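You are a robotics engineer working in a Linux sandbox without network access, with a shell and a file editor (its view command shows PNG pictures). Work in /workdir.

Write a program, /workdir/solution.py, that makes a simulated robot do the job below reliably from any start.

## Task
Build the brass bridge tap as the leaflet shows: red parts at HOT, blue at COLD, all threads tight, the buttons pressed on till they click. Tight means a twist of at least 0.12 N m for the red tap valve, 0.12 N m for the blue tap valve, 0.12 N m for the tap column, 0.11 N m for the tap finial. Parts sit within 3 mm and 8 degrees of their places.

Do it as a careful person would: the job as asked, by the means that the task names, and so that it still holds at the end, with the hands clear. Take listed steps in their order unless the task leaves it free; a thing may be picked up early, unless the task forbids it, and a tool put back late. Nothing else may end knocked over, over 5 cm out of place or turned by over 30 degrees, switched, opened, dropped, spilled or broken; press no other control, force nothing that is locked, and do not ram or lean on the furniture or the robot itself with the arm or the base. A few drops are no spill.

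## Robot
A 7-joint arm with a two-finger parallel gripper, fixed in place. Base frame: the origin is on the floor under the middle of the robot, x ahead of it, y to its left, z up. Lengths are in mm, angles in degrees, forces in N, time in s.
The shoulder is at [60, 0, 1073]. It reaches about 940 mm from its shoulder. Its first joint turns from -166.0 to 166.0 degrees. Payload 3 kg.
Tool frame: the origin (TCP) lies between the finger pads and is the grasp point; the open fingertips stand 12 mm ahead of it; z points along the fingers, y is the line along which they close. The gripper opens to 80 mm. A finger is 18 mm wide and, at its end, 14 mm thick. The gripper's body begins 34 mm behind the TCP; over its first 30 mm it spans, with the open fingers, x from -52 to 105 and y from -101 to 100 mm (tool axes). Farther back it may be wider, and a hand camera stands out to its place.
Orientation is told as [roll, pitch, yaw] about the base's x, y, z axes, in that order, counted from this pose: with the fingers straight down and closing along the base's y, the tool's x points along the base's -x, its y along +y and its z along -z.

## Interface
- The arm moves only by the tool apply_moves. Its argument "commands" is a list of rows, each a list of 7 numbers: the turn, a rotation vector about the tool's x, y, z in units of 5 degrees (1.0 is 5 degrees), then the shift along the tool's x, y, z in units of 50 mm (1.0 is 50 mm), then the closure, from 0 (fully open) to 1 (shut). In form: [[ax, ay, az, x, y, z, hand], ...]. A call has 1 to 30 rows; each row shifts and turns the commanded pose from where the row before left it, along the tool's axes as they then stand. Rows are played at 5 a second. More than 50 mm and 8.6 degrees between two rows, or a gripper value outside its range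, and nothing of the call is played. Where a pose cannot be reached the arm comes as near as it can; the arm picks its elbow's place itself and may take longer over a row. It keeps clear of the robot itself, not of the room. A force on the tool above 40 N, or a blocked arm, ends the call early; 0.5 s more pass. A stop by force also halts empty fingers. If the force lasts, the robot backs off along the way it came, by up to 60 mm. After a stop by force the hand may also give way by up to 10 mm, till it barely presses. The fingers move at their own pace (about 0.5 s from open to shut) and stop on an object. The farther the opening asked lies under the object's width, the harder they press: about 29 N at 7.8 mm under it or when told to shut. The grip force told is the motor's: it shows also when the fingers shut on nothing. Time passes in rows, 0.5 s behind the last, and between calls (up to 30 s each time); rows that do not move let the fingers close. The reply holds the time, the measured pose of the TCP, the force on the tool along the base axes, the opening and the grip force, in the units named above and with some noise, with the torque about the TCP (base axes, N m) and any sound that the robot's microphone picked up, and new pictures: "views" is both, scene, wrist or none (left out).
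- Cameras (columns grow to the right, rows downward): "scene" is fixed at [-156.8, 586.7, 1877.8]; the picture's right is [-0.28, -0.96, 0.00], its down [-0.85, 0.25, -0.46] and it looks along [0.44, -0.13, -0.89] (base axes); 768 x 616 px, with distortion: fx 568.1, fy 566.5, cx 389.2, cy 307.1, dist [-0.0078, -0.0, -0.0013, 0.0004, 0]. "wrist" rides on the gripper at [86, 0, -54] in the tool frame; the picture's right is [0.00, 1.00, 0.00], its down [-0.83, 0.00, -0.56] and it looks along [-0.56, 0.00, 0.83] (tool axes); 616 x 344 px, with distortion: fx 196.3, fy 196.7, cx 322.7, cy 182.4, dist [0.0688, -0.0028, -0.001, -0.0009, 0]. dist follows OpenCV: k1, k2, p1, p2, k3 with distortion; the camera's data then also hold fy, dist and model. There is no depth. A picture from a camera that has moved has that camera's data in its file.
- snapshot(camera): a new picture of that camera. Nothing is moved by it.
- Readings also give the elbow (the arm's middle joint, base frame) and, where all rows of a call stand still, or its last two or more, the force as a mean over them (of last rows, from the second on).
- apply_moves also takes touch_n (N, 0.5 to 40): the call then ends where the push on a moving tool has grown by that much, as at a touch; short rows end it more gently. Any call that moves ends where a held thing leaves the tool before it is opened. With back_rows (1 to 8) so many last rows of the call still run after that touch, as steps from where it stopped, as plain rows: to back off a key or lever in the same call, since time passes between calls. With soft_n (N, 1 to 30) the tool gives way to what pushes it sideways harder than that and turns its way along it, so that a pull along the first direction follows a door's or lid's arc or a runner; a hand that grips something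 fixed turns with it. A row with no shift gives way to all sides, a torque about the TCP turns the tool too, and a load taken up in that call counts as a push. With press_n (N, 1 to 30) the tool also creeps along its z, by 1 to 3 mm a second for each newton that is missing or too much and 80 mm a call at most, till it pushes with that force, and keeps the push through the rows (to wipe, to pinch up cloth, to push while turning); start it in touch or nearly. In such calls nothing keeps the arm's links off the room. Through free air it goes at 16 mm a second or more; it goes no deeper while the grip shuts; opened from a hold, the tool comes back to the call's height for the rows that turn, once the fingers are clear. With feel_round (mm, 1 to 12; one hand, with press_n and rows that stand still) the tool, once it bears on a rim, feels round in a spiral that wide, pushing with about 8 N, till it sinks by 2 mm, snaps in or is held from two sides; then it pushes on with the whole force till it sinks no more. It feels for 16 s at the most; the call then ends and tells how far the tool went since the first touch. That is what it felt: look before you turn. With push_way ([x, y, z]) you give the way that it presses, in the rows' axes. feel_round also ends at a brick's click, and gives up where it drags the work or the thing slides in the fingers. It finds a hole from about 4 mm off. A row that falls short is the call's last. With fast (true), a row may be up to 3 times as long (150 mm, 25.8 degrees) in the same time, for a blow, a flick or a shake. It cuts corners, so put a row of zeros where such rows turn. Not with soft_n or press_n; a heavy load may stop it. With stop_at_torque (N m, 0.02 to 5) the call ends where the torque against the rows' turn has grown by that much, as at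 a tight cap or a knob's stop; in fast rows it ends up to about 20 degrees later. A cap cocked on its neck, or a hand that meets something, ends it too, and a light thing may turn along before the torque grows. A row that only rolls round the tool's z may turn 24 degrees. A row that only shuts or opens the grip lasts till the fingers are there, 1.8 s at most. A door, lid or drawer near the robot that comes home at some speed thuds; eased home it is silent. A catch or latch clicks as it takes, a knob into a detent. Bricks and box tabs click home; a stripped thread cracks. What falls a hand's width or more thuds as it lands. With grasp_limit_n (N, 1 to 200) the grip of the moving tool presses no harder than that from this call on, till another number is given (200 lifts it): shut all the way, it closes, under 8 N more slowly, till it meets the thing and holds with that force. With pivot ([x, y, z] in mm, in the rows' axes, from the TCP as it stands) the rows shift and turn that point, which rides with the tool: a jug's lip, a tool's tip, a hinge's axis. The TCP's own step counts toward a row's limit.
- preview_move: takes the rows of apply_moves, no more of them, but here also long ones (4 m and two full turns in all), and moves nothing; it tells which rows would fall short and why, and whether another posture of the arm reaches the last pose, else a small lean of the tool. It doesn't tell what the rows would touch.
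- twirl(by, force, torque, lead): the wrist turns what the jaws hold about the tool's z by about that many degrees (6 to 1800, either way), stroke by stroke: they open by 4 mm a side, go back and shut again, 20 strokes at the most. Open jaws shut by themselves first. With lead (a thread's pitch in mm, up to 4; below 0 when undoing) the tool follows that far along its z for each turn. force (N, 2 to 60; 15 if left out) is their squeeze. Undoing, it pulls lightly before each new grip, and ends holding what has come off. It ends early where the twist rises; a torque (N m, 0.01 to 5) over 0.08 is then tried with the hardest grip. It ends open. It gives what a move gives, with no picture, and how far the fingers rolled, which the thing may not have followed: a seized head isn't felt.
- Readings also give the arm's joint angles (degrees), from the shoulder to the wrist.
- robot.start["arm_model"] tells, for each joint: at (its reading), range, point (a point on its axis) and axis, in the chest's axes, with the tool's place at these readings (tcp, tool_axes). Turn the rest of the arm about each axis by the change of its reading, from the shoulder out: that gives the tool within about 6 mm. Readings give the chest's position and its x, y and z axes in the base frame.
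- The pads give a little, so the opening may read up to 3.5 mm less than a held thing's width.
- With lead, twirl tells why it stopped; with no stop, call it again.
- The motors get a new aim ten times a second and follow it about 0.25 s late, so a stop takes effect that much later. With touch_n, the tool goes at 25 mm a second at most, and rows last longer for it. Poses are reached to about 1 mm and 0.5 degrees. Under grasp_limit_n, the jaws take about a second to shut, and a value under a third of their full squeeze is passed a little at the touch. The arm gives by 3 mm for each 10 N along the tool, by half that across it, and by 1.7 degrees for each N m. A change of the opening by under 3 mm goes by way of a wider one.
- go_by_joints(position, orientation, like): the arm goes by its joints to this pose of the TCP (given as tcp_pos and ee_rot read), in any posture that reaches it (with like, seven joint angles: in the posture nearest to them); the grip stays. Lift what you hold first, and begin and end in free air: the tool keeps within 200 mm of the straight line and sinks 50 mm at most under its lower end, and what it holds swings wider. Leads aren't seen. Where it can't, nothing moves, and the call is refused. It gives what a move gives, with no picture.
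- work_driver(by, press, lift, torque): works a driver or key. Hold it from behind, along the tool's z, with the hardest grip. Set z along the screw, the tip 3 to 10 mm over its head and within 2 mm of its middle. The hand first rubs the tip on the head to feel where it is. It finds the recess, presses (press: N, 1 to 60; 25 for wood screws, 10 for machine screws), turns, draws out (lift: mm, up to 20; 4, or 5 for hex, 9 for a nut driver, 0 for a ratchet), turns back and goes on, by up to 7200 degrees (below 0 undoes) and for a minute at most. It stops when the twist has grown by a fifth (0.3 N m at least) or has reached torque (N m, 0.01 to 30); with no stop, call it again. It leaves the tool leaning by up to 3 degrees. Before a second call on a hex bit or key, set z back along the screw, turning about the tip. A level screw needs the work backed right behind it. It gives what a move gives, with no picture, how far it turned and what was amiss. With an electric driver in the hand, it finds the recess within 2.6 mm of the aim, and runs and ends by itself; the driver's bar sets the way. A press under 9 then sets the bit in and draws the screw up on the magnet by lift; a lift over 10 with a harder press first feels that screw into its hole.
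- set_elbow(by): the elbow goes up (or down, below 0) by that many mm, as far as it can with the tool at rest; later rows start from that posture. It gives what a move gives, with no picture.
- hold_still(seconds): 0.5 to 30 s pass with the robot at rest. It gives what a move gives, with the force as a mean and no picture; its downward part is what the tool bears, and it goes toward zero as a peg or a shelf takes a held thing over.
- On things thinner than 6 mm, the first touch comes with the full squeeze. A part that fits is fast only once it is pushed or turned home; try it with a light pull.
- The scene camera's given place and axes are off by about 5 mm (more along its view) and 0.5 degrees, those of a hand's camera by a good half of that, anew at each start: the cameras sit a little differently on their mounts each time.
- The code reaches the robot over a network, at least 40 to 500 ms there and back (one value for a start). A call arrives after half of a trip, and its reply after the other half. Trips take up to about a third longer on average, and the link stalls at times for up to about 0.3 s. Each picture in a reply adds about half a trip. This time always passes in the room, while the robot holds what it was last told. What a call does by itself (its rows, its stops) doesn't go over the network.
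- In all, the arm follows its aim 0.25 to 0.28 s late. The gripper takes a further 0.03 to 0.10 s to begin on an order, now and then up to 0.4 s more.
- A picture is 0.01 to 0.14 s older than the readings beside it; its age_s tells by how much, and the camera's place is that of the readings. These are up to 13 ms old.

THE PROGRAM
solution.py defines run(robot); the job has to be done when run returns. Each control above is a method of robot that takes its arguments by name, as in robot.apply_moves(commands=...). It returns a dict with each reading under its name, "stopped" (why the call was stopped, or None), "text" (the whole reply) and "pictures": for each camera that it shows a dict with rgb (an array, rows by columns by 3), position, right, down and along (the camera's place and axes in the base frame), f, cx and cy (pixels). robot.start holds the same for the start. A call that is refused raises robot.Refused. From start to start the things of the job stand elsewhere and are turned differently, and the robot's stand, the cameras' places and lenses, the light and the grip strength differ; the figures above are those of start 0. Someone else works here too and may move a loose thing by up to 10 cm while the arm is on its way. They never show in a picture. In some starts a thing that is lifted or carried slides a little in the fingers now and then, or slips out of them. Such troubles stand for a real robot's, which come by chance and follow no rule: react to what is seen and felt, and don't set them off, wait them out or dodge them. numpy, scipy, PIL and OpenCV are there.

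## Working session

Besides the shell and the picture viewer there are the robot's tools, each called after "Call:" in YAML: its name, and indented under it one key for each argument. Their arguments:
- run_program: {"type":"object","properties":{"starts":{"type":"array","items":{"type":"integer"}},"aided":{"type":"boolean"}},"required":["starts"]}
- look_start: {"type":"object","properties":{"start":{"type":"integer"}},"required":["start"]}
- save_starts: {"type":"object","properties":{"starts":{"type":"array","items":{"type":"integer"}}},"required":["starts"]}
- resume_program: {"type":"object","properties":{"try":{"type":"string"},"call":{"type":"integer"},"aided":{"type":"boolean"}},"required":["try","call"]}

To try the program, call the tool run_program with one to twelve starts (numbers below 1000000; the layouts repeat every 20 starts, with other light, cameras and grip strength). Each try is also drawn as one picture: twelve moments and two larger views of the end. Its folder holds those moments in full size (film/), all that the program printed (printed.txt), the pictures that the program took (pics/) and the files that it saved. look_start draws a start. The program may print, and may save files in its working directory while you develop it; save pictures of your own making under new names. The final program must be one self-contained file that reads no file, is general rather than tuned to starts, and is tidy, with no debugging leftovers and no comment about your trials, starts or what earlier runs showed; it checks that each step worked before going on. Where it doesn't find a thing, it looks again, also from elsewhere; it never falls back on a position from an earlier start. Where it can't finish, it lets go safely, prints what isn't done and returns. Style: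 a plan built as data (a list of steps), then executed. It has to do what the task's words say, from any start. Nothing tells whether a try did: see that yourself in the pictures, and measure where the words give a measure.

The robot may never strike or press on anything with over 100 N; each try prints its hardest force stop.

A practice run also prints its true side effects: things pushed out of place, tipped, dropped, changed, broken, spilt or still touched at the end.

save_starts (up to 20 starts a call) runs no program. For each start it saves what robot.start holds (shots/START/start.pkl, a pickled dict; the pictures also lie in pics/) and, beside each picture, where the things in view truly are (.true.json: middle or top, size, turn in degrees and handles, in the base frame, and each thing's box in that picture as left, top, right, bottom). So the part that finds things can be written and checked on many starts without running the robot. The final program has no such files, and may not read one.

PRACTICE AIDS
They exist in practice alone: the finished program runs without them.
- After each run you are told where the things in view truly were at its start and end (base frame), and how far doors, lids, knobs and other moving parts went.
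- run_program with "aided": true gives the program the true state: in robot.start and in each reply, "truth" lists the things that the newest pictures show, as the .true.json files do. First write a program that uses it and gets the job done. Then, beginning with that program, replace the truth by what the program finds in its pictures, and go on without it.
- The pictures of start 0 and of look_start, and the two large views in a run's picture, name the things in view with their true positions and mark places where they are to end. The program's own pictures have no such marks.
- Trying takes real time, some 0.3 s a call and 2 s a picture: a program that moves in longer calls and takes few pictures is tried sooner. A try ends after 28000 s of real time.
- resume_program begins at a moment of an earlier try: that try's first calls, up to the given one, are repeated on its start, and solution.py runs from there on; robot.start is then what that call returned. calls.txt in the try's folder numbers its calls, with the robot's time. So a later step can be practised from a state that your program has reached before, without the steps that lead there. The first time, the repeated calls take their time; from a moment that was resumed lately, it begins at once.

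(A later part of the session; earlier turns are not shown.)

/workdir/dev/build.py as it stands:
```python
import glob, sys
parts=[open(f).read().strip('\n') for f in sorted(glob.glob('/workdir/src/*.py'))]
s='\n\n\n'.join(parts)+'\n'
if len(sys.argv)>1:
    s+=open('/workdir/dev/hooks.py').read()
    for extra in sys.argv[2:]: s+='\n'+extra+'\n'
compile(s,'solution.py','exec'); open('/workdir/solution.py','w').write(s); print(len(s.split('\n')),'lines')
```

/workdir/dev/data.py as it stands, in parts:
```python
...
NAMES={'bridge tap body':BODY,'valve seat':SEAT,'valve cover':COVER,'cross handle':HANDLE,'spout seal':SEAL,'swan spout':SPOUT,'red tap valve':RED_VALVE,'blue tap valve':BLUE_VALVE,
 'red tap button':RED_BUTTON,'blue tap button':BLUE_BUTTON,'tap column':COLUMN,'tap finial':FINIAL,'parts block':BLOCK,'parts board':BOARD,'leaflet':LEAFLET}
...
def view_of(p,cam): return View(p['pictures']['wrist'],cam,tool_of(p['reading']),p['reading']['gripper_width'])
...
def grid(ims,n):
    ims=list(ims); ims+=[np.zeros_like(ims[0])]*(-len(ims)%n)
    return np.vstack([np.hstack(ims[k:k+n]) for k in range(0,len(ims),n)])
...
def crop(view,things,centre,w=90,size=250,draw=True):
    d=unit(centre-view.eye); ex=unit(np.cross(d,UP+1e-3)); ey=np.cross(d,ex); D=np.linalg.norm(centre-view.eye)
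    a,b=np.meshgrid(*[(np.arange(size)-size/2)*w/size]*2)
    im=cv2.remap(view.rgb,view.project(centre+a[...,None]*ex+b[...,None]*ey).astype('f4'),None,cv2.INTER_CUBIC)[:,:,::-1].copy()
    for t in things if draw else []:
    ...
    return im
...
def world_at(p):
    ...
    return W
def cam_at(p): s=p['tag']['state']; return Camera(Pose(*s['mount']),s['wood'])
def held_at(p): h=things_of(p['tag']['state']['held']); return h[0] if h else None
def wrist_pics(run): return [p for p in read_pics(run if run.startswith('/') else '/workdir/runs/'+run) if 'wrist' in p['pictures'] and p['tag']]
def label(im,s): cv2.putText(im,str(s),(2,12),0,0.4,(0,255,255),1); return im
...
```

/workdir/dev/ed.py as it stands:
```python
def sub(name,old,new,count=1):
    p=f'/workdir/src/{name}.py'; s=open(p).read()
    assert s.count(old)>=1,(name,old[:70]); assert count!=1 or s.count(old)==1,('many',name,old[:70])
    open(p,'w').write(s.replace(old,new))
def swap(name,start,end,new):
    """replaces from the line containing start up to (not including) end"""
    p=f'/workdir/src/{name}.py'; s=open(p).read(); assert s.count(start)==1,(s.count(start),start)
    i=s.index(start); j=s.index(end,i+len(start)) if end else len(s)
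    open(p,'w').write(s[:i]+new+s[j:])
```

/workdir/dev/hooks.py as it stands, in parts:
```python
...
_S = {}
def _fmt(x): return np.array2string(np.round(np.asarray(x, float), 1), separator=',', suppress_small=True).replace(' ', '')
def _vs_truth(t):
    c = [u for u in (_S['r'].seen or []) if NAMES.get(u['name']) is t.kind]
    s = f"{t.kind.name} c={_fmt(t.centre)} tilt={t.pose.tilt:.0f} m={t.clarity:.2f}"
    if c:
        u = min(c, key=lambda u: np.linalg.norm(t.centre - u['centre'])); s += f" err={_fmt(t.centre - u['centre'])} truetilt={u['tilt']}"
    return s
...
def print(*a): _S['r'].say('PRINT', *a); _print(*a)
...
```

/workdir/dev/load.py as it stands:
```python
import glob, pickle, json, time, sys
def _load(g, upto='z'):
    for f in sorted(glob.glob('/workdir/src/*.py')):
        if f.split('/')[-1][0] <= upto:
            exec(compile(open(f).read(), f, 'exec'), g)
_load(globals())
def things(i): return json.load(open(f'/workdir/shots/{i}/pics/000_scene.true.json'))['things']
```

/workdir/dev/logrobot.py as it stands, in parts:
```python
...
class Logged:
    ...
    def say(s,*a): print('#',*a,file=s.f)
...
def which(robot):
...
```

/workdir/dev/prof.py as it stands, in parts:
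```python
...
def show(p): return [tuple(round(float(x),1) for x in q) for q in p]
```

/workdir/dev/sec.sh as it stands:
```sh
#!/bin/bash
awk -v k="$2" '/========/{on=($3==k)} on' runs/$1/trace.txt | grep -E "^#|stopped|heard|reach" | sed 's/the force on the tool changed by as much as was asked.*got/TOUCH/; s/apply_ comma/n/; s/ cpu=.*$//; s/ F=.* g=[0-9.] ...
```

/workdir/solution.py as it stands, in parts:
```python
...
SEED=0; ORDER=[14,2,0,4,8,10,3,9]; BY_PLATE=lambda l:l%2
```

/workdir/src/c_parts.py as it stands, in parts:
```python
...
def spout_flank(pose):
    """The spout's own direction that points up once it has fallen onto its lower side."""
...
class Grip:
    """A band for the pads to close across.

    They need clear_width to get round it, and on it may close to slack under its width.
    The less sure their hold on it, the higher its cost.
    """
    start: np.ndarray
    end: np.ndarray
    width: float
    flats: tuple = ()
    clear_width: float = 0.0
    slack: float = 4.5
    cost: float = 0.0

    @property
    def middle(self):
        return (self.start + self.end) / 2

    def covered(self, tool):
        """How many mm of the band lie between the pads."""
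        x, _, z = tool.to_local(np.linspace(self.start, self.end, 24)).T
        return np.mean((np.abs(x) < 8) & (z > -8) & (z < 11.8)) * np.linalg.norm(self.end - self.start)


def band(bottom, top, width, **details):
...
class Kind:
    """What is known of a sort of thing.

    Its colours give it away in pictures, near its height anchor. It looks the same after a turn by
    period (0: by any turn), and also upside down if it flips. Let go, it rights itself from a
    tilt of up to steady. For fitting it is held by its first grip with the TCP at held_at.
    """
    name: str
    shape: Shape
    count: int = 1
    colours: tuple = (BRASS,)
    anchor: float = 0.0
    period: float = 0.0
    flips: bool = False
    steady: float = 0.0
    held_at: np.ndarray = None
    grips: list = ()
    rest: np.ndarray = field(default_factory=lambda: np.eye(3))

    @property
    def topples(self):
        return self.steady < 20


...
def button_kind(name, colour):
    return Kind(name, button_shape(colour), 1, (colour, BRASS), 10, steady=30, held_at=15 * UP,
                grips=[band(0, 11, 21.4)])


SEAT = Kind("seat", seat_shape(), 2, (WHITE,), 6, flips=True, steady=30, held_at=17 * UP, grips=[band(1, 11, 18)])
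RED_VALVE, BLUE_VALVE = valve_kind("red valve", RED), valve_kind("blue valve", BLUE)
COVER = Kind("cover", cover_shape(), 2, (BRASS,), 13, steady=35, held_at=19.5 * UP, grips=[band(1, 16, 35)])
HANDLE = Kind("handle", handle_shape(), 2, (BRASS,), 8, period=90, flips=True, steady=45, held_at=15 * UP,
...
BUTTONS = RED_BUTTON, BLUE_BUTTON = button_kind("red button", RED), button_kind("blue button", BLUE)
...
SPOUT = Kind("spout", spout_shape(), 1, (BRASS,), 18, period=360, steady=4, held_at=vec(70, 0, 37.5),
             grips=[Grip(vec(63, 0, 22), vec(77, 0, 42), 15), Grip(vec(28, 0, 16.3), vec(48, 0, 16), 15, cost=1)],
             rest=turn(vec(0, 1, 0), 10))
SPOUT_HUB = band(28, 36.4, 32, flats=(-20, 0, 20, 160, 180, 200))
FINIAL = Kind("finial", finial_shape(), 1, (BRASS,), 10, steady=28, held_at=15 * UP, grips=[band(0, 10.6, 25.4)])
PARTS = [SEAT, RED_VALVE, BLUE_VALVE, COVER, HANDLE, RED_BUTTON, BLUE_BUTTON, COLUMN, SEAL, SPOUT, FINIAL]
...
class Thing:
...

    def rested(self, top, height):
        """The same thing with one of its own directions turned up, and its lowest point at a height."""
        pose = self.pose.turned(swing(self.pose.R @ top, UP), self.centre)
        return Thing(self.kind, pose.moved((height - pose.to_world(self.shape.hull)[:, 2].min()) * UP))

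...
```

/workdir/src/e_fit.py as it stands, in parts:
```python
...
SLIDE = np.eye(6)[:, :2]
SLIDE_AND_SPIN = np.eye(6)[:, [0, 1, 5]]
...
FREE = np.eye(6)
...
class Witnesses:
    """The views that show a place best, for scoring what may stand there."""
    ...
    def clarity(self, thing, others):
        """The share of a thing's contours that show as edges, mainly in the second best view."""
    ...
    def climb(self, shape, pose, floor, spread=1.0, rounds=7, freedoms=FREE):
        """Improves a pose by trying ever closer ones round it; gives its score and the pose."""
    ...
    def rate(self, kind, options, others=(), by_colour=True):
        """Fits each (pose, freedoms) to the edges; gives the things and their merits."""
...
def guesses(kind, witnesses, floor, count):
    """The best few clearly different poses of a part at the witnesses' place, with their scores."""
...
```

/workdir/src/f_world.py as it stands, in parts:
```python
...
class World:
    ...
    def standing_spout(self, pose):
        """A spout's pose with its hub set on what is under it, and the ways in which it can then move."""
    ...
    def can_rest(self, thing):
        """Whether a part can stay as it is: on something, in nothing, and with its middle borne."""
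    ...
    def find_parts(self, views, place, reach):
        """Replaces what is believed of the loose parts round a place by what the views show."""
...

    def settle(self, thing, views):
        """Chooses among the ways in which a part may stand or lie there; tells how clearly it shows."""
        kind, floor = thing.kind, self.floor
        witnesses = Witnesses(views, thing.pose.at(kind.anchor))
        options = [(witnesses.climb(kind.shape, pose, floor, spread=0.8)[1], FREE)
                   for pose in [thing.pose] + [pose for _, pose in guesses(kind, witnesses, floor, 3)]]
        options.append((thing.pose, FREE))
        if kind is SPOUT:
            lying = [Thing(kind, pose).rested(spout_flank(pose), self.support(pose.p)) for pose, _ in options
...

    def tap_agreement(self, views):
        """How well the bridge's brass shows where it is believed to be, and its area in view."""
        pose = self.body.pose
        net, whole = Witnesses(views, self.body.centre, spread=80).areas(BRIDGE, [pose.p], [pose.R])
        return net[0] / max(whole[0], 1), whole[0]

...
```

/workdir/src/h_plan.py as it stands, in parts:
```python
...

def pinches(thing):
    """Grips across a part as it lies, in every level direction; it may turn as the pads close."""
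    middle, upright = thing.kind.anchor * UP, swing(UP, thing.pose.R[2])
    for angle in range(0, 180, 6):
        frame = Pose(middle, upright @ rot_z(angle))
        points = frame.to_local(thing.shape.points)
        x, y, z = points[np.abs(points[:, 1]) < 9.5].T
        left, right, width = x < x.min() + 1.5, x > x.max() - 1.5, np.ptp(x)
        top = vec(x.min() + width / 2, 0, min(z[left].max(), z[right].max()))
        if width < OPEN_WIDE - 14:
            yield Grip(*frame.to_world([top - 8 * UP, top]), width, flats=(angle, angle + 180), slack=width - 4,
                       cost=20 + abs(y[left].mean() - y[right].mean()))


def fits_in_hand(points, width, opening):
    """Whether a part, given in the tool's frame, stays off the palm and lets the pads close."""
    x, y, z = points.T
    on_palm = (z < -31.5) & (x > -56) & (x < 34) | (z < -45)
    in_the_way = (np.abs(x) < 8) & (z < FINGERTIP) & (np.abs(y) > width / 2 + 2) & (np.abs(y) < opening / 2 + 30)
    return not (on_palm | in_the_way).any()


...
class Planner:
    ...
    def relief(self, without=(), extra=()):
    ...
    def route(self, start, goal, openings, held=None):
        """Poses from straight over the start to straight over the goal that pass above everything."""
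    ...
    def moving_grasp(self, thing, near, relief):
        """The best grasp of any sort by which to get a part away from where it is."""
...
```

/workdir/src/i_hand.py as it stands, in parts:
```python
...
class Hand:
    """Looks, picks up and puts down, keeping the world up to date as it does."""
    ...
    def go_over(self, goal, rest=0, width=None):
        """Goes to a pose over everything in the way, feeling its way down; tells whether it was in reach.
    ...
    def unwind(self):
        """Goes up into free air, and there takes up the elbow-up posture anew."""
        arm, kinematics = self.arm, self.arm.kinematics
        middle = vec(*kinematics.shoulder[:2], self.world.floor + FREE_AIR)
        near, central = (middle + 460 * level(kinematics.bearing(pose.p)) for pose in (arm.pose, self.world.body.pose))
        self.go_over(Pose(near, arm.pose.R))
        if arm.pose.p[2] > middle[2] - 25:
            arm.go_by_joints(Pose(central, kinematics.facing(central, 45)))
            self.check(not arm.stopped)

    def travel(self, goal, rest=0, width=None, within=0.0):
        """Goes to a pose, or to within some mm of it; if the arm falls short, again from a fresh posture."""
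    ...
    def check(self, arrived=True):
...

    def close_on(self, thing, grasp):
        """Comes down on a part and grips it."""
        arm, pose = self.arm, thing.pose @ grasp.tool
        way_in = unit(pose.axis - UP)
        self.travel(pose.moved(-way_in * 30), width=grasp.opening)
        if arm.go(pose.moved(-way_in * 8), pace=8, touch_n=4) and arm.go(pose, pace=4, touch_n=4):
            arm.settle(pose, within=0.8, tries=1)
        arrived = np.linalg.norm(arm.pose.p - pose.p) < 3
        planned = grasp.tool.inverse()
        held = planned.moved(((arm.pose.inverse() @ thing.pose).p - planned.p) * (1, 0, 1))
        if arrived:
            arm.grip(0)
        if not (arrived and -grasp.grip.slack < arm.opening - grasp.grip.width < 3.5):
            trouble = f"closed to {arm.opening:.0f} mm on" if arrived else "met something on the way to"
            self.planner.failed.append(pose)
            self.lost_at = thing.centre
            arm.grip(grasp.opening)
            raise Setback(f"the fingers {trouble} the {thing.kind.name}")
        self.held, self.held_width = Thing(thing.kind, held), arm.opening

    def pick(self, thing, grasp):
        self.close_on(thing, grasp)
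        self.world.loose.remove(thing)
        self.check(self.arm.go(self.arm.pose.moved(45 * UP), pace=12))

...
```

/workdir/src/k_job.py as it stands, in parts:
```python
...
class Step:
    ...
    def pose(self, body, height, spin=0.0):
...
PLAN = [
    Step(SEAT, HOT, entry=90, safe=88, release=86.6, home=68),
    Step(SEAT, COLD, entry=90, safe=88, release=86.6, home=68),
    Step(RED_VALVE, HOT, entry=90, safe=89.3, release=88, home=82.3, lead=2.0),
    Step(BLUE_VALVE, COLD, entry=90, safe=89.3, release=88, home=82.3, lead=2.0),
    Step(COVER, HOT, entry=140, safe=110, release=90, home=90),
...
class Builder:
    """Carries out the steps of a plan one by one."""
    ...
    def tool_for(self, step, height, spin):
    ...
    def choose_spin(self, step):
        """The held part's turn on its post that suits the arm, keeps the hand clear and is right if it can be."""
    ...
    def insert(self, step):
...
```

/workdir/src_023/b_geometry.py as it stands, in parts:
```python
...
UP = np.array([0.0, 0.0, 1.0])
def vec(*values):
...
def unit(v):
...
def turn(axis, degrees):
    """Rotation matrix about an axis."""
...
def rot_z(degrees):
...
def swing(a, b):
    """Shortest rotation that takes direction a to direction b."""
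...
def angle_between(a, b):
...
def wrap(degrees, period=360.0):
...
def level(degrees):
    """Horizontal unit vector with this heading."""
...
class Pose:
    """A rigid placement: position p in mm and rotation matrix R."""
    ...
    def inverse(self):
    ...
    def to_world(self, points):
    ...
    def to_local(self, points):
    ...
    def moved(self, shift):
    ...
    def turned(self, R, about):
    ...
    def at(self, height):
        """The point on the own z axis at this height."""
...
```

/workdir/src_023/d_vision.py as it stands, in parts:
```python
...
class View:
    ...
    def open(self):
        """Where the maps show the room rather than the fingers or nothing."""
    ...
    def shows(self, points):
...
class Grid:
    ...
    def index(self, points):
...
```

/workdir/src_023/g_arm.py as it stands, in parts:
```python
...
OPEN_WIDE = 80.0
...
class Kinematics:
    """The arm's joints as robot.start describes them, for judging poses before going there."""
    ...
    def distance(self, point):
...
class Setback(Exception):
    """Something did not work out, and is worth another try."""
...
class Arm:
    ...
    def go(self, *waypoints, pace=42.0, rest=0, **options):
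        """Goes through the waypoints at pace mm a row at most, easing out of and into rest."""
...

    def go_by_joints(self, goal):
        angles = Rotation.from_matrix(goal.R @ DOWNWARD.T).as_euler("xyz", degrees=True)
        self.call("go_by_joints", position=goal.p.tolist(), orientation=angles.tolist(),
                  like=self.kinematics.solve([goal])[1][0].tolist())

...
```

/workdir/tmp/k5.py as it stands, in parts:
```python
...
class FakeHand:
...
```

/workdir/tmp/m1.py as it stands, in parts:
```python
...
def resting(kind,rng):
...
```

```bash
cd /workdir && grep -H "< inspect" runs/024_*/trace.txt | grep -v "truetilt=[01] " | sed 's/runs.024_start\(..\).trace.txt:# < inspect \(.*\) cpu.*/\2 s\1/; s/ c=\[[^]]*\]//; s/truetilt/T/; s/ err=/ /; s/tilt=//; s/^red //; s/^blue //' | sort | paste - - -; ls tmp/*.py | tr '\n' ' '
```

```text
button 180 m=0.29 [-0.4,0.2,0.] T=180 s23	button 84 m=0.33 [1.5,0.1,1.1] T=90 s25	button 88 m=0.29 [-0.2,0.5,-0.2] T=90 s23
button 89 m=0.31 [0.5,1.2,0.3] T=90 s21	button 90 m=0.38 [0.5,-0.5,-0.9] T=90 s21	button 91 m=0.30 [0.7,1.1,0.] T=90 s21
button 91 m=0.58 [0.1,0.5,0.3] T=90 s27	button 92 m=0.35 [-0.9,1.7,0.5] T=90 s21	button 93 m=0.31 [0.9,1.4,-0.2] T=90 s25
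button 94 m=0.37 [0.3,0.5,-0.4] T=90 s21	button 95 m=0.57 [0.9,0.4,-0.3] T=90 s21	button 96 m=0.44 [-0.5,1.4,0.1] T=90 s21
column 87 m=0.38 [1.2,2.,-1.] T=87 s21	column 92 m=0.27 [-0.4,0.2,-0.4] T=92 s23	column 92 m=0.40 [0.4,1.2,-0.3] T=92 s21
cover 108 m=0.13 [0.4,-0.9,-3.5] T=92 s22	cover 119 m=0.17 [-5.3,-1.,-2.8] T=92 s20	cover 180 m=0.27 [-0.3,0.6,0.6] T=180 s22
cover 180 m=0.28 [-0.3,0.7,0.6] T=180 s22	cover 180 m=0.30 [-0.7,1.7,0.6] T=180 s20	cover 180 m=0.31 [-0.3,0.1,0.6] T=180 s23
cover 180 m=0.38 [0.6,1.,0.5] T=180 s27	cover 89 m=0.20 [-1.7,-0.1,-1.3] T=92 s23	cover 92 m=0.29 [-0.,1.3,-1.5] T=92 s21
cover 92 m=0.40 [-0.2,1.5,-1.7] T=92 s27	finial 101 m=0.45 [-0.2,-1.1,-0.8] T=105 s24	finial 104 m=0.53 [0.8,1.9,-0.4] T=105 s25
finial 105 m=0.49 [0.6,0.3,-0.4] T=105 s21	finial 105 m=0.53 [-1.,-1.2,-0.9] T=105 s24	finial 105 m=0.57 [-1.,1.1,0.1] T=105 s20
finial 122 m=0.33 [-1.4,5.3,-7.2] T=104 s25	seat 83 m=0.44 [-0.1,1.,0.1] T=90 s25	seat 86 m=0.40 [-0.,0.1,0.8] T=90 s27
seat 87 m=0.35 [-1.,0.5,0.1] T=90 s23	seat 89 m=0.62 [0.4,1.5,0.2] T=90 s25	spout 1 m=0.37 [0.4,-0.4,-3.1] T=3 s21
valve 89 m=0.35 [-0.4,1.,-0.6] T=90 s22	valve 89 m=0.40 [0.7,0.2,-0.9] T=90 s21	valve 89 m=0.47 [0.3,0.1,-0.1] T=90 s25
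valve 90 m=0.35 [0.4,0.7,-0.2] T=90 s25	valve 90 m=0.36 [0.3,0.6,-0.7] T=90 s21	valve 90 m=0.37 [-1.3,-0.5,-0.6] T=90 s26
valve 90 m=0.40 [-0.9,-0.6,-0.3] T=90 s26	valve 90 m=0.41 [0.,0.7,-0.8] T=90 s21	valve 90 m=0.44 [0.3,0.7,-0.] T=90 s27
valve 90 m=0.50 [-1.,-1.1,-0.4] T=90 s24	valve 90 m=0.54 [0.,-0.1,0.5] T=90 s25	valve 91 m=0.31 [-0.9,0.6,0.1] T=90 s23
valve 91 m=0.34 [0.,0.9,0.5] T=90 s21	valve 91 m=0.44 [-0.2,-1.1,-0.7] T=90 s26	valve 92 m=0.26 [-0.8,0.7,-0.6] T=90 s22
valve 92 m=0.29 [-0.2,0.6,0.3] T=90 s23	valve 92 m=0.49 [0.3,-1.2,-0.2] T=90 s24	
tmp/a1.py tmp/b0.py tmp/b1.py tmp/b2.py tmp/b3.py tmp/b4.py tmp/b5.py tmp/b6.py tmp/b7.py tmp/c1.py tmp/c2.py tmp/c3.py tmp/c4.py tmp/c5.py tmp/c6.py tmp/c7.py tmp/col.py tmp/d1.py tmp/d2.py tmp/d3.py tmp/d4.py tmp/e1.py tmp/e17.py tmp/e2.py tmp/e3.py tmp/e4.py tmp/e5.py tmp/f1.py tmp/f2.py tmp/f3.py tmp/f4.py tmp/f5.py tmp/f6.py tmp/f7.py tmp/f8.py tmp/f9.py tmp/g1.py tmp/g2.py tmp/h1.py tmp/h2.py tmp/h3.py tmp/h4.py tmp/h5.py tmp/h6.py tmp/i1.py tmp/i2.py tmp/i3.py tmp/i4.py tmp/i5.py tmp/i6.py tmp/i7.py tmp/i8.py tmp/i9.py tmp/j1.py tmp/j2.py tmp/k.py tmp/k1.py tmp/k10.py tmp/k2.py tmp/k3.py tmp/k4.py tmp/k5.py tmp/k6.py tmp/k7.py tmp/k8.py tmp/k9.py tmp/m1.py tmp/m2.py tmp/m3.py tmp/m4.py tmp/m5.py tmp/m6.py tmp/m7.py tmp/m8.py tmp/p1.py tmp/p2.py tmp/p3.py tmp/p4.py tmp/p5.py tmp/p6.py tmp/p7.py tmp/s1.py tmp/s2.py tmp/sol_mid.py tmp/solution_023.py tmp/states.py tmp/t1.py tmp/unused.py tmp/v1.py tmp/x1.py tmp/x2.py tmp/x3.py tmp/y1.py tmp/y2.py tmp/y3.py tmp/y4.py tmp/y5.py tmp/y6.py tmp/y7.py 
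```

```bash
cd /workdir && cat > tmp/v2.py <<'EOF'
# bench: reviews round parts that lie; v2.py kinds(,) runs...
import sys; sys.path.insert(0,'/workdir/dev')
from data import *
def reviews(run):
    out=[]
    with open(f'runs/{run}/reviews.pkl','rb') as f:
        while True:
            try: out.append(pickle.load(f))
            except EOFError: return out
def cases(runs,kinds,lo=20,hi=181):
    for run in runs:
        P=wrist_pics(run)
        for r in reviews(run):
            ps=[p for p in P if p['n']<=r['n']][-r['count']:]
            T=[t for t in ps[-1]['truth'] or [] if NAMES.get(t['name']) in PARTS and any(k in t['name'] for k in kinds) and lo<=t['tilt']<hi and np.linalg.norm((t['centre']-r['place'])[:2])<(45 if r['reach']<169 else 150)]
            if T and r['reach']<200 and T[0]['centre'][2]<960: yield run,r,ps,T[0]
if __name__=='__main__':
    ims=[]; out=[]
    for run,r,ps,T in cases(sys.argv[2:],sys.argv[1].split(',')):
        p=dict(tag=dict(state=r['state'])); W=world_at(p); cam=cam_at(p); vs=[view_of(q,cam) for q in ps]; t0=time.time()
        W.find_parts(vs,r['place'],r['reach']); c=np.array(T['centre']); t=min(W.loose,key=lambda t:np.linalg.norm(t.centre-c)); e=np.linalg.norm(t.centre-c)
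        tt=min(T['tilt'],180-T['tilt']) if t.kind.flips else T['tilt']
        bad=t.kind is not NAMES[T['name']] or e>3.2 or abs(t.pose.tilt-tt)>10
        s=f"{'BAD' if bad else 'ok '} {run[9:]}:{r['n']} v{len(vs)} {t.kind.name[-6:]} {t.pose.tilt:.0f}/{tt} e={e:.1f} m={t.clarity:.2f} {time.time()-t0:.0f}s"; out.append(s)
        ims.append(label(crop(vs[-1],[t],c,60,130),f"{run[9:]}:{r['n']}"))
    for k in range(0,len(out),3): print(' | '.join(out[k:k+3]))
    print(sum(s[0]=='B' for s in out),'of',len(out)); cv2.imwrite(f'tmp/v_{sys.argv[1][:3]}.png',grid(ims,9))
EOF
export OMP_NUM_THREADS=1; R=$(ls runs | grep ^024_); python tmp/v2.py cover $R > tmp/m1a.log & python tmp/v2.py finial,seat,button $R > tmp/m1b.log; wait; cat tmp/m1a.log tmp/m1b.log
```

```text
ok  20:119 v2 cover 180/180 e=1.7 m=0.30 1s | ok  20:123 v2 cover 180/180 e=1.9 m=0.30 0s | BAD 20:140 v2 cover 107/92 e=7.0 m=0.14 1s
BAD 20:144 v4 cover 119/92 e=6.1 m=0.17 1s | ok  21:212 v2 cover 90/92 e=2.4 m=0.27 0s | ok  21:216 v2 cover 92/92 e=2.0 m=0.29 0s
ok  22:139 v2 cover 180/180 e=1.1 m=0.30 0s | ok  22:143 v2 cover 180/180 e=0.9 m=0.28 0s | ok  22:161 v2 cover 180/180 e=1.0 m=0.19 0s
ok  22:165 v2 cover 180/180 e=0.9 m=0.27 1s | ok  22:183 v2 cover 99/92 e=1.3 m=0.14 0s | BAD 22:187 v4 cover 108/92 e=3.7 m=0.13 1s
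ok  23:167 v2 cover 180/180 e=0.7 m=0.25 1s | ok  23:171 v2 cover 180/180 e=0.8 m=0.24 1s | ok  23:175 v4 cover 180/180 e=0.7 m=0.31 1s
BAD 23:192 v2 cover 129/92 e=6.0 m=0.20 0s | ok  23:196 v4 cover 89/92 e=2.2 m=0.20 1s | ok  27:171 v2 cover 180/180 e=1.0 m=0.38 1s
ok  27:175 v2 cover 180/180 e=1.3 m=0.38 1s | ok  27:193 v2 cover 92/92 e=2.3 m=0.40 1s
4 of 20
ok  20:50 v2 finial 105/105 e=1.5 m=0.57 1s | ok  21:54 v2 finial 104/105 e=1.2 m=0.41 1s | ok  21:58 v2 finial 105/105 e=0.8 m=0.49 1s
ok  21:260 v2 button 96/90 e=0.7 m=0.42 0s | ok  21:265 v2 button 89/90 e=0.9 m=0.25 1s | ok  21:269 v4 button 94/90 e=0.7 m=0.37 1s
BAD 21:279 v2 button 64/90 e=1.7 m=0.29 2s | ok  21:283 v2 button 90/90 e=1.1 m=0.38 0s | ok  21:307 v2 button 91/90 e=1.3 m=0.30 0s
BAD 21:318 v2 button 66/90 e=3.6 m=0.28 1s | ok  21:324 v2 button 89/90 e=1.3 m=0.31 0s | ok  21:512 v2 button 95/90 e=1.3 m=0.43 0s
ok  21:516 v2 button 96/90 e=1.4 m=0.44 1s | ok  21:526 v2 button 94/90 e=2.3 m=0.41 2s | ok  21:530 v2 button 92/90 e=1.9 m=0.35 1s
ok  21:546 v2 button 95/90 e=1.1 m=0.57 1s | ok  23:117 v2 seat 87/90 e=0.8 m=0.40 0s | ok  23:121 v2 seat 87/90 e=1.1 m=0.35 1s
ok  23:361 v2 button 180/180 e=0.4 m=0.25 1s | ok  23:365 v2 button 180/180 e=0.5 m=0.29 2s | ok  23:379 v2 button 99/90 e=1.5 m=0.24 0s
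ok  23:383 v4 button 88/90 e=0.6 m=0.29 1s | ok  24:54 v2 finial 105/105 e=1.8 m=0.53 1s | ok  24:69 v2 finial 101/105 e=1.4 m=0.45 1s
ok  25:51 v2 finial 104/105 e=1.4 m=0.54 0s | ok  25:55 v2 finial 104/105 e=2.1 m=0.53 0s | BAD 25:72 v2 finial 122/104 e=9.0 m=0.33 0s
ok  25:177 v2 seat 88/90 e=0.8 m=0.60 0s | ok  25:183 v2 seat 83/90 e=1.0 m=0.44 1s | ok  25:202 v2 seat 89/90 e=1.6 m=0.62 1s
ok  25:268 v2 button 84/90 e=1.9 m=0.33 0s | ok  25:378 v2 button 93/90 e=1.3 m=0.42 0s | ok  25:382 v2 button 93/90 e=1.7 m=0.31 0s
ok  27:120 v2 seat 89/90 e=0.7 m=0.60 1s | ok  27:126 v2 seat 86/90 e=0.8 m=0.40 0s | ok  27:238 v2 button 92/90 e=0.8 m=0.64 1s
ok  27:244 v2 button 91/90 e=0.5 m=0.58 1s
3 of 37
```

```bash
cd /workdir && cat > tmp/e3.py <<'EOF'
import sys; sys.path.insert(0,'/workdir/dev')
from ed import *
swap('f_world','    def settle(self, thing, views):','    def tap_agreement','''    def resting(self, thing, witnesses, attitudes, freedoms):
        """A part's poses in some attitudes, set on what is under it and moved to where its colours show."""
        shape = thing.shape
        supports = set(self.support(thing.centre + 5 * vec((1, 1, 0), (1, -1, 0), (-1, 1, 0), (-1, -1, 0))))
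        poses = [Pose((*(thing.centre - R @ shape.centre)[:2], support - (shape.hull @ R[2]).min()), R)
                 for support in supports for R in attitudes]
        return [witnesses.climb(shape, pose, self.floor, freedoms=freedoms)[1] for pose in poses]

    def likeliest(self, kind, options, witnesses, near):
        """Fits some (pose, freedoms) options; gives the best pose, with a leaning to those at rest."""
        choices, merits = witnesses.rate(kind, options, near)
        for i, (choice, (_, freedoms)) in enumerate(zip(choices, options)):
            if kind.flips and choice.pose.tilt > 90:
                choice.pose = choice.pose.turned(turn(choice.pose.R[:, 0], 180), choice.centre)
            if freedoms is not FREE:
                merits[i] += 0.25 if kind in BUTTONS and choice.stands else 0.12
            elif kind is not SPOUT and not self.can_rest(choice):
                merits[i] -= 0.4 if choice.pose.tilt < 65 else 0.15
        return choices[merits.argmax()].pose

    def settle(self, thing, views):
        """Chooses among the ways in which a part may stand or lie there; tells how clearly it shows.

        Which way a stubby part lies shows only in its edges, and only from close by.
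        """
        kind, floor = thing.kind, self.floor
        witnesses = Witnesses(views, thing.pose.at(kind.anchor))
        options = [(witnesses.climb(kind.shape, pose, floor, spread=0.8)[1], FREE)
                   for pose in [thing.pose] + [pose for _, pose in guesses(kind, witnesses, floor, 3)]]
        options.append((thing.pose, FREE))
        if kind is SPOUT:
            lying = [Thing(kind, pose).rested(spout_flank(pose), self.support(pose.p)) for pose, _ in options
                     if abs(pose.tilt - 96) < 30]
            options += [self.standing_spout(pose) for pose, _ in options if pose.tilt < 30]
            options += [(spout.pose, SLIDE_AND_SPIN) for spout in lying]
        else:
            freedoms = SLIDE_AND_SPIN if kind.period else SLIDE
            standing = [rot_z(thing.pose.yaw) @ turn(vec(1, 0, 0), flip)
                        for flip in ((0,) if kind.flips or kind.topples else (0, 180))]
            options += [(pose, freedoms) for pose in self.resting(thing, witnesses, standing, freedoms)]
        near = [other for other in self.things if other.near(thing.centre, 150)]
        thing.pose = self.likeliest(kind, options, witnesses, near)
        close_by = any(thing.near(view.eye, 240) for view in witnesses.views)
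        if kind.lies and close_by and not (thing.stands and witnesses.clarity(thing, near) > 0.26):
            lying = [turn(level(way), tilt) for tilt in kind.lies for way in range(0, 360, 20)]
            options += [(pose, SLIDE_AND_SPIN) for pose in self.resting(thing, witnesses, lying, SLIDE)]
            thing.pose = self.likeliest(kind, options, witnesses, near)
        return witnesses.clarity(thing, near)

''')
sub('c_parts','''    tilt of up to steady. For fitting it is held by its first grip with the TCP at held_at.
''','''    tilt of up to steady, and a stubby one else lies with one of a few tilts. For fitting it is held
    by its first grip with the TCP at held_at.
''')
sub('c_parts','''    steady: float = 0.0
''','''    steady: float = 0.0
    lies: tuple = ()
''')
sub('c_parts','''    def rested(self''','''    @property
    def stands(self):
        return abs(wrap(self.pose.tilt, 180)) < 3

    def rested(self''')
sub('c_parts','10, steady=30, held_at=15 * UP,','10, steady=30, lies=(90,), held_at=15 * UP,')
sub('c_parts','flips=True, steady=30, held_at=17 * UP, grips=[band(1, 11, 18)])','flips=True, steady=30, lies=(90,), held_at=17 * UP,\n            grips=[band(1, 11, 18)])')
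sub('c_parts','steady=35, held_at=19.5 * UP, grips=[band(1, 16, 35)])','steady=35, lies=(92, 136), held_at=19.5 * UP,\n             grips=[band(1, 16, 35)])')
sub('c_parts','steady=28, held_at=15 * UP, grips=[band(0, 10.6, 25.4)])','steady=28, lies=(105,), held_at=15 * UP,\n              grips=[band(0, 10.6, 25.4)])')
EOF
python tmp/e3.py; export OMP_NUM_THREADS=1; R=$(ls runs | grep ^024_); python tmp/v2.py cover $R > tmp/m1a.log & python tmp/v2.py finial,seat,button $R > tmp/m1b.log; wait; cat tmp/m1a.log; tr '|' '\n' < tmp/m1b.log | grep -v "ok "; python -c "
import cv2,numpy as np
cv2.imwrite('tmp/v.png',np.vstack([cv2.imread('tmp/v_cov.png'),cv2.imread('tmp/v_fin.png')]))"
```

```text
ok  20:119 v2 cover 180/180 e=1.7 m=0.30 1s | ok  20:123 v2 cover 180/180 e=1.9 m=0.30 0s | ok  20:140 v2 cover 92/92 e=1.9 m=0.29 1s
ok  20:144 v4 cover 92/92 e=2.3 m=0.38 3s | ok  21:212 v2 cover 92/92 e=2.4 m=0.25 1s | ok  21:216 v2 cover 92/92 e=1.3 m=0.29 1s
ok  22:139 v2 cover 180/180 e=1.1 m=0.30 0s | ok  22:143 v2 cover 180/180 e=0.9 m=0.28 0s | BAD 22:161 v2 cover 136/180 e=4.7 m=0.17 1s
ok  22:165 v2 cover 180/180 e=0.9 m=0.27 1s | ok  22:183 v2 cover 92/92 e=1.6 m=0.27 1s | ok  22:187 v4 cover 92/92 e=0.6 m=0.32 2s
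ok  23:167 v2 cover 180/180 e=0.7 m=0.25 2s | ok  23:171 v2 cover 180/180 e=0.8 m=0.24 4s | ok  23:175 v4 cover 180/180 e=0.7 m=0.31 1s
BAD 23:192 v2 cover 92/92 e=3.3 m=0.20 1s | ok  23:196 v4 cover 92/92 e=1.6 m=0.24 2s | ok  27:171 v2 cover 180/180 e=1.0 m=0.38 1s
ok  27:175 v2 cover 180/180 e=1.3 m=0.38 1s | ok  27:193 v2 cover 92/92 e=2.3 m=0.40 2s
2 of 20
BAD 21:279 v2 button 64/90 e=1.7 m=0.29 2s 
BAD 21:318 v2 button 66/90 e=3.6 m=0.28 1s 
2 of 37
```

View /workdir/tmp/v.png

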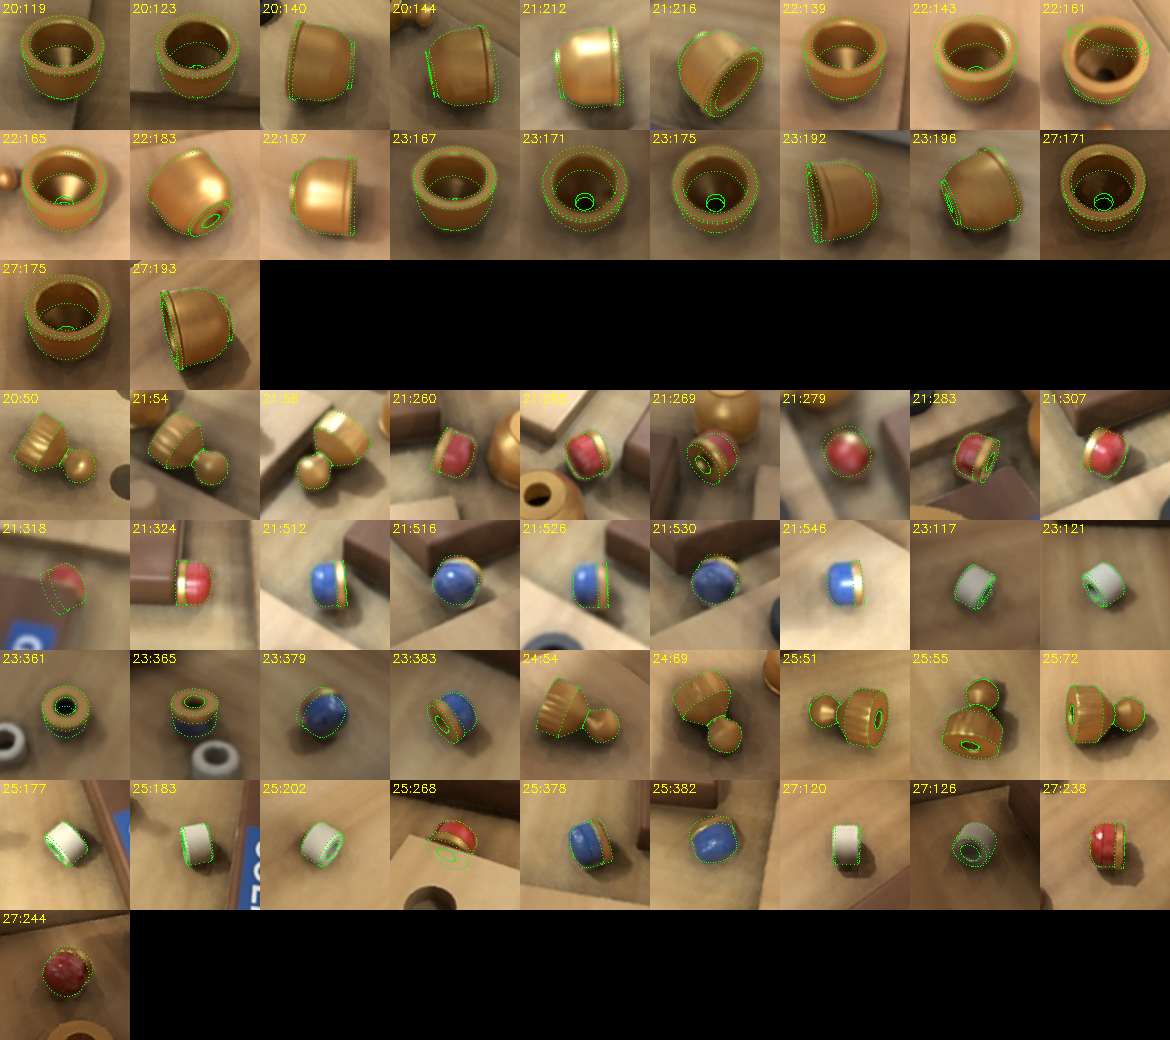

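```bash
cd /workdir && dev/sec.sh 024_start21 0 150 | sed -n 6,22p; cat > tmp/v3.py <<'EOF'
import sys; sys.path.insert(0,'/workdir/tmp')
from m2 import *
run=sys.argv[1]; p=[p for p in wrist_pics(run) if p['tag']['step']==int(sys.argv[2])][-1]; W=world_at(p); W.bare_spots=pickle.load(open(f'runs/{run}/bare.pkl','rb')); k=Kinematics(pickle.load(open(f'runs/{run}/start.pkl','rb')))
c=vec(*map(float,sys.argv[3:5]),910); t=min(W.loose,key=lambda t:np.linalg.norm(t.centre-c)); H=FakeHand(W,k); P=H.planner
print(t.kind.name,W.body.pose.to_local(t.centre).round(1),t.pose.tilt,bool(P.moving_grasp(t,H.arm.pose,P.relief(W.loose))),bool(P.moving_grasp(t,H.arm.pose,P.relief([t]))))
for u in W.loose:
    if u.near(c,200): print(u.kind.name,W.body.pose.to_local(u.centre).round(),round(k.distance(u.centre)),bool(P.moving_grasp(u,H.arm.pose,P.relief([u]))),bool(P.moving_grasp(u,H.arm.pose,P.relief(W.loose))))
cv2.imwrite('tmp/v.png',np.hstack([top(W,centre=c,span=450,size=344,spots=False),p['pictures']['wrist']['rgb'][:,:,::-1]]))
EOF
python tmp/v3.py 024_start21 0 141 657; dev/sec.sh 024_start25 3 260 | grep -E "reach|unwind" | head -12
```

```text
# < inspect seat c=[116.5,517.8,909.9] tilt=0 m=0.44 err=[0.5,-0.2,-0.1] truetilt=0
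# > pick seat cost=5.8 open=32 lean=45
# < pick held p=[-11.9,-0.,17.5] tilt=[0.,-45.,0.] w=16.3
# < inspect seat c=[140.8,658.,909.9] tilt=0 m=0.35 err=[-0.2,1.,-0.1] truetilt=0
# > shift seat
# SETBACK there is no way to grasp the seat
# < inspect seat c=[140.9,658.,909.9] tilt=0 m=0.34 err=[-0.1,1.,-0.1] truetilt=0
# > shift seat
# SETBACK there is no way to grasp the seat
# < inspect seat c=[140.8,657.9,909.9] tilt=0 m=0.35 err=[-0.2,0.9,-0.1] truetilt=0
# > shift seat
# SETBACK there is no way to grasp the seat
# > unwind [52.3, 43.6, 48.8, 83.2, -34.0, 68.5, -97.5]
# < unwind [70.2, -17.8, 1.8, 112.4, 0.5, 85.4, -45.6]
# < inspect seat c=[140.5,657.5,909.9] tilt=0 m=0.35 err=[-0.5,0.5,-0.1] truetilt=0
# > shift seat
# SETBACK there is no way to grasp the seat
seat [-145.3   14.     6. ] 0.0 False False
column [-365.   60.   64.] 847 True True
cover [  41. -104.   14.] 461 True True
blue valve [-248.   68.   29.] 770 True True
seat [ -83. -176.    6.] 479 True True
red button [-265.  -61.   26.] 691 True True
seat [-145.   14.    6.] 663 False False
# > unwind [-31.4, 42.3, 47.9, 103.6, 10.0, 11.8, -57.7]
# < unwind [19.0, -17.7, 0.4, 112.2, 0.0, 85.5, -45.1]
318 n=7 t=533.9 p=[781.8,166.4,1051.5] r=[0.1,20.1,-45.6] out of reach, approached as far as the arm can: row 5 (row 5: the arm is stretched; short by 20.0 mm and 0.0 degrees)
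# > unwind [10.2, 60.5, -8.1, 26.2, 23.5, 105.5, 55.0]
319 n=2 t=534.8 p=[780.0,166.7,1057.0] r=[0.1,20.1,-45.6] out of reach, approached as far as the arm can: row 1 (row 1: the arm is stretched; short by 8.0 mm and 0.0 degrees)
# < unwind [10.1, 60.7, -8.0, 25.0, 23.6, 106.4, 55.4]
320 n=3 t=535.6 p=[779.2,166.3,1062.2] r=[0.2,20.1,-45.5] out of reach, approached as far as the arm can: row 1 (row 1: the arm is stretched; short by 8.0 mm and 0.0 degrees)
# SETBACK a move ended early: out of reach
322 n=3 t=537.3 p=[778.3,166.5,1063.8] r=[0.1,20.2,-45.6] out of reach, approached as far as the arm can: row 1 (row 1: the arm is stretched; short by 8.0 mm and 0.0 degrees)
# > unwind [9.1, 57.8, -3.4, 29.1, 19.4, 104.9, 55.7]
323 n=2 t=538.1 p=[776.6,165.9,1070.1] r=[0.1,20.1,-45.6] out of reach, approached as far as the arm can: row 1 (row 1: the arm is stretched; short by 8.0 mm and 0.0 degrees)
# < unwind [8.8, 59.3, -3.1, 25.5, 19.5, 106.9, 56.4]
```

View /workdir/tmp/v.png

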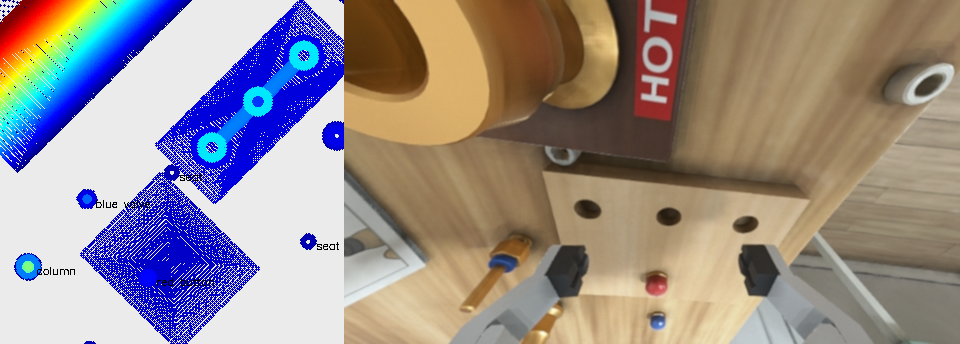

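```bash
cd /workdir && cat > tmp/e4.py <<'EOF'
import sys; sys.path.insert(0,'/workdir/dev')
from ed import *
sub('g_arm','''    def go_by_joints(self, goal):''','''    def swing_up(self, height):
        """Raises the tool to a height by the shoulder alone, for when other joints are at their ends."""
        shoulder = self.kinematics.shoulder
        reach = self.pose.p - shoulder
        angle = angle_between(reach, UP) - np.degrees(np.arccos(min((height - shoulder[2]) / np.linalg.norm(reach), 0.7)))
        arc = [self.pose.turned(turn(np.cross(reach, UP), share * angle), shoulder) for share in (0.25, 0.5, 0.75, 1)]
        self.go(*arc, pace=10, touch_n=6)

    def go_by_joints(self, goal):''')
sub('g_arm','''        angle = angle_between(reach, UP) - np.degrees(np.arccos(min((height - shoulder[2]) / np.linalg.norm(reach), 0.7)))
''','''        slope = min((height - shoulder[2]) / np.linalg.norm(reach), 0.7)
        angle = angle_between(reach, UP) - np.degrees(np.arccos(slope))
''')
sub('i_hand','''        self.go_over(Pose(near, arm.pose.R))
        if arm.pose.p[2] > middle[2] - 25:''','''        self.go_over(Pose(near, arm.pose.R))
        if arm.pose.p[2] < middle[2] - 25:
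            arm.swing_up(middle[2])
            self.check(not arm.stopped)
            self.go_over(Pose(near, arm.pose.R))
        if arm.pose.p[2] > middle[2] - 25:''')
swap('i_hand','    def close_on(self','    def pick(self','''    def close_on(self, thing, grasp):
        """Comes down on a part and grips it, shutting fully only once its width has felt right."""
        arm, grip, pose = self.arm, grasp.grip, thing.pose @ grasp.tool
        way_in = unit(pose.axis - UP)
        self.travel(pose.moved(-way_in * 30), width=grasp.opening)
        if arm.go(pose.moved(-way_in * 8), pace=8, touch_n=4) and arm.go(pose, pace=4, touch_n=4):
            arm.settle(pose, within=0.8, tries=1)
        arrived = np.linalg.norm(arm.pose.p - pose.p) < 3
        planned = grasp.tool.inverse()
        held = planned.moved(((arm.pose.inverse() @ thing.pose).p - planned.p) * (1, 0, 1))
        for width in (grip.width - grip.slack - 3, 0):
            if arrived:
                arm.grip(width)
            if not (arrived and -grip.slack < arm.opening - grip.width < 3.5):
                trouble = f"closed to {arm.opening:.0f} mm on" if arrived else "met something on the way to"
                self.planner.failed.append(pose)
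                self.lost_at = thing.centre
                arm.grip(grasp.opening)
                raise Setback(f"the fingers {trouble} the {thing.kind.name}")
        self.held, self.held_width = Thing(thing.kind, held), arm.opening

''')
swap('h_plan','def pinches(thing):','def fits_in_hand(','''def pinches(thing):
    """Grips across a part as it lies, in all level directions; it may turn as the pads close.

    None closes into a cover's mouth, where a fingertip would jam.
    """
    middle, upright = thing.kind.anchor * UP, swing(UP, thing.pose.R[2])
    for angle in range(0, 180, 6):
        frame = Pose(middle, upright @ rot_z(angle))
        points = frame.to_local(thing.shape.points)
        x, y, z = points[np.abs(points[:, 1]) < 9.5].T
        left, right, width = x < x.min() + 1.5, x > x.max() - 1.5, np.ptp(x)
        top = vec(x.min() + width / 2, 0, min(z[left].max(), z[right].max()))
        if width < OPEN_WIDE - 14 and not (thing.kind is COVER and abs(frame.R[2, 0]) > 0.35):
            yield Grip(*frame.to_world([top - 8 * UP, top]), width, flats=(angle, angle + 180), slack=11,
                       cost=20 + abs(y[left].mean() - y[right].mean()))


''')
EOF
python tmp/e4.py; python - <<'EOF'
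import sys; sys.path.insert(0,'/workdir/dev')
from data import *
k=Kinematics(pickle.load(open('runs/024_start27/start.pkl','rb'))); print(k.shoulder,k.points[:3])
EOF
cat > dev/drops.py <<'EOF'
# practice: let some parts fall on their way to the post, by opening the fingers
from logrobot import which
_aim=Builder.aim
def _dropping(b,step):
    if 'rng' not in _S:
        _S['rng']=rng=np.random.default_rng(which(_S['r'])+SEED); w=np.array(WEIGHTS,float); _S['drops']=set(rng.choice(15,DROPS,replace=False,p=w/w.sum()).tolist())
    i=PLAN.index(step); rng=_S['rng']
    if i in _S['drops']:
        _S['drops'].remove(i); arm,hand=b.arm,b.hand
        hover=b.tool_for(step,step.entry+22,b.choose_spin(step)); route=b.planner.route(arm.pose,hover,(arm.opening,60),hand.held)
        n=int(np.clip(rng.uniform(0.15,0.8)*len(route),1,len(route)-3))
        arm.go(*route[:n+1]); hand.check(); _S['r'].say('DROP',step.kind.name,_fmt(b.world.body.pose.to_local(arm.pose.p)))
        arm.go(arm.pose.turned(turn(level(rng.uniform(0,360)),10),arm.pose.p).moved(12*UP))
        arm.width=hand.held_width+20; arm.go(*[p.moved(12*UP) for p in route[n+1:n+5]]); arm.grip(0); hand.check()
    return _aim(b,step)
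Builder.aim=_dropping
_close=Hand.close_on
def _close_on(s,thing,grasp):
    if grasp.grip.cost>=20: print('pinch',thing.kind.name)
    return _close(s,thing,grasp)
Hand.close_on=_close_on
EOF
sed -i 's/def cases(runs,kinds,lo=20,hi=181)/import os\ndef cases(runs,kinds,lo=int(os.environ.get("LO",20)),hi=int(os.environ.get("HI",181)))/' tmp/v2.py
export OMP_NUM_THREADS=1; R=$(ls runs | grep ^024_); LO=0 HI=20 python tmp/v2.py cover,finial $R > tmp/m1a.log & LO=0 HI=20 python tmp/v2.py seat,button $R > tmp/m1b.log; wait; cat tmp/m1a.log tmp/m1b.log | tr '|' '\n' | grep -v "ok "
python dev/build.py dev "$(cat dev/drops.py)" "SEED=0; DROPS=4; WEIGHTS=[1,1,1,1,2,2,.3,.3,1,1,1,1,1.5,1,2]"
```

```text
[  59.9    0.  1072.9] [[  59.9    0.  1072.9]
 [  59.9    0.  1072.9]
 [  -5.2  -18.5 1381.6]]
0 of 43
BAD 21:181 v2 seat 90/0 e=3.3 m=0.15 1s 
 BAD 21:371 v2 column 87/0 e=42.1 m=0.38 2s
2 of 44
2759 lines
```

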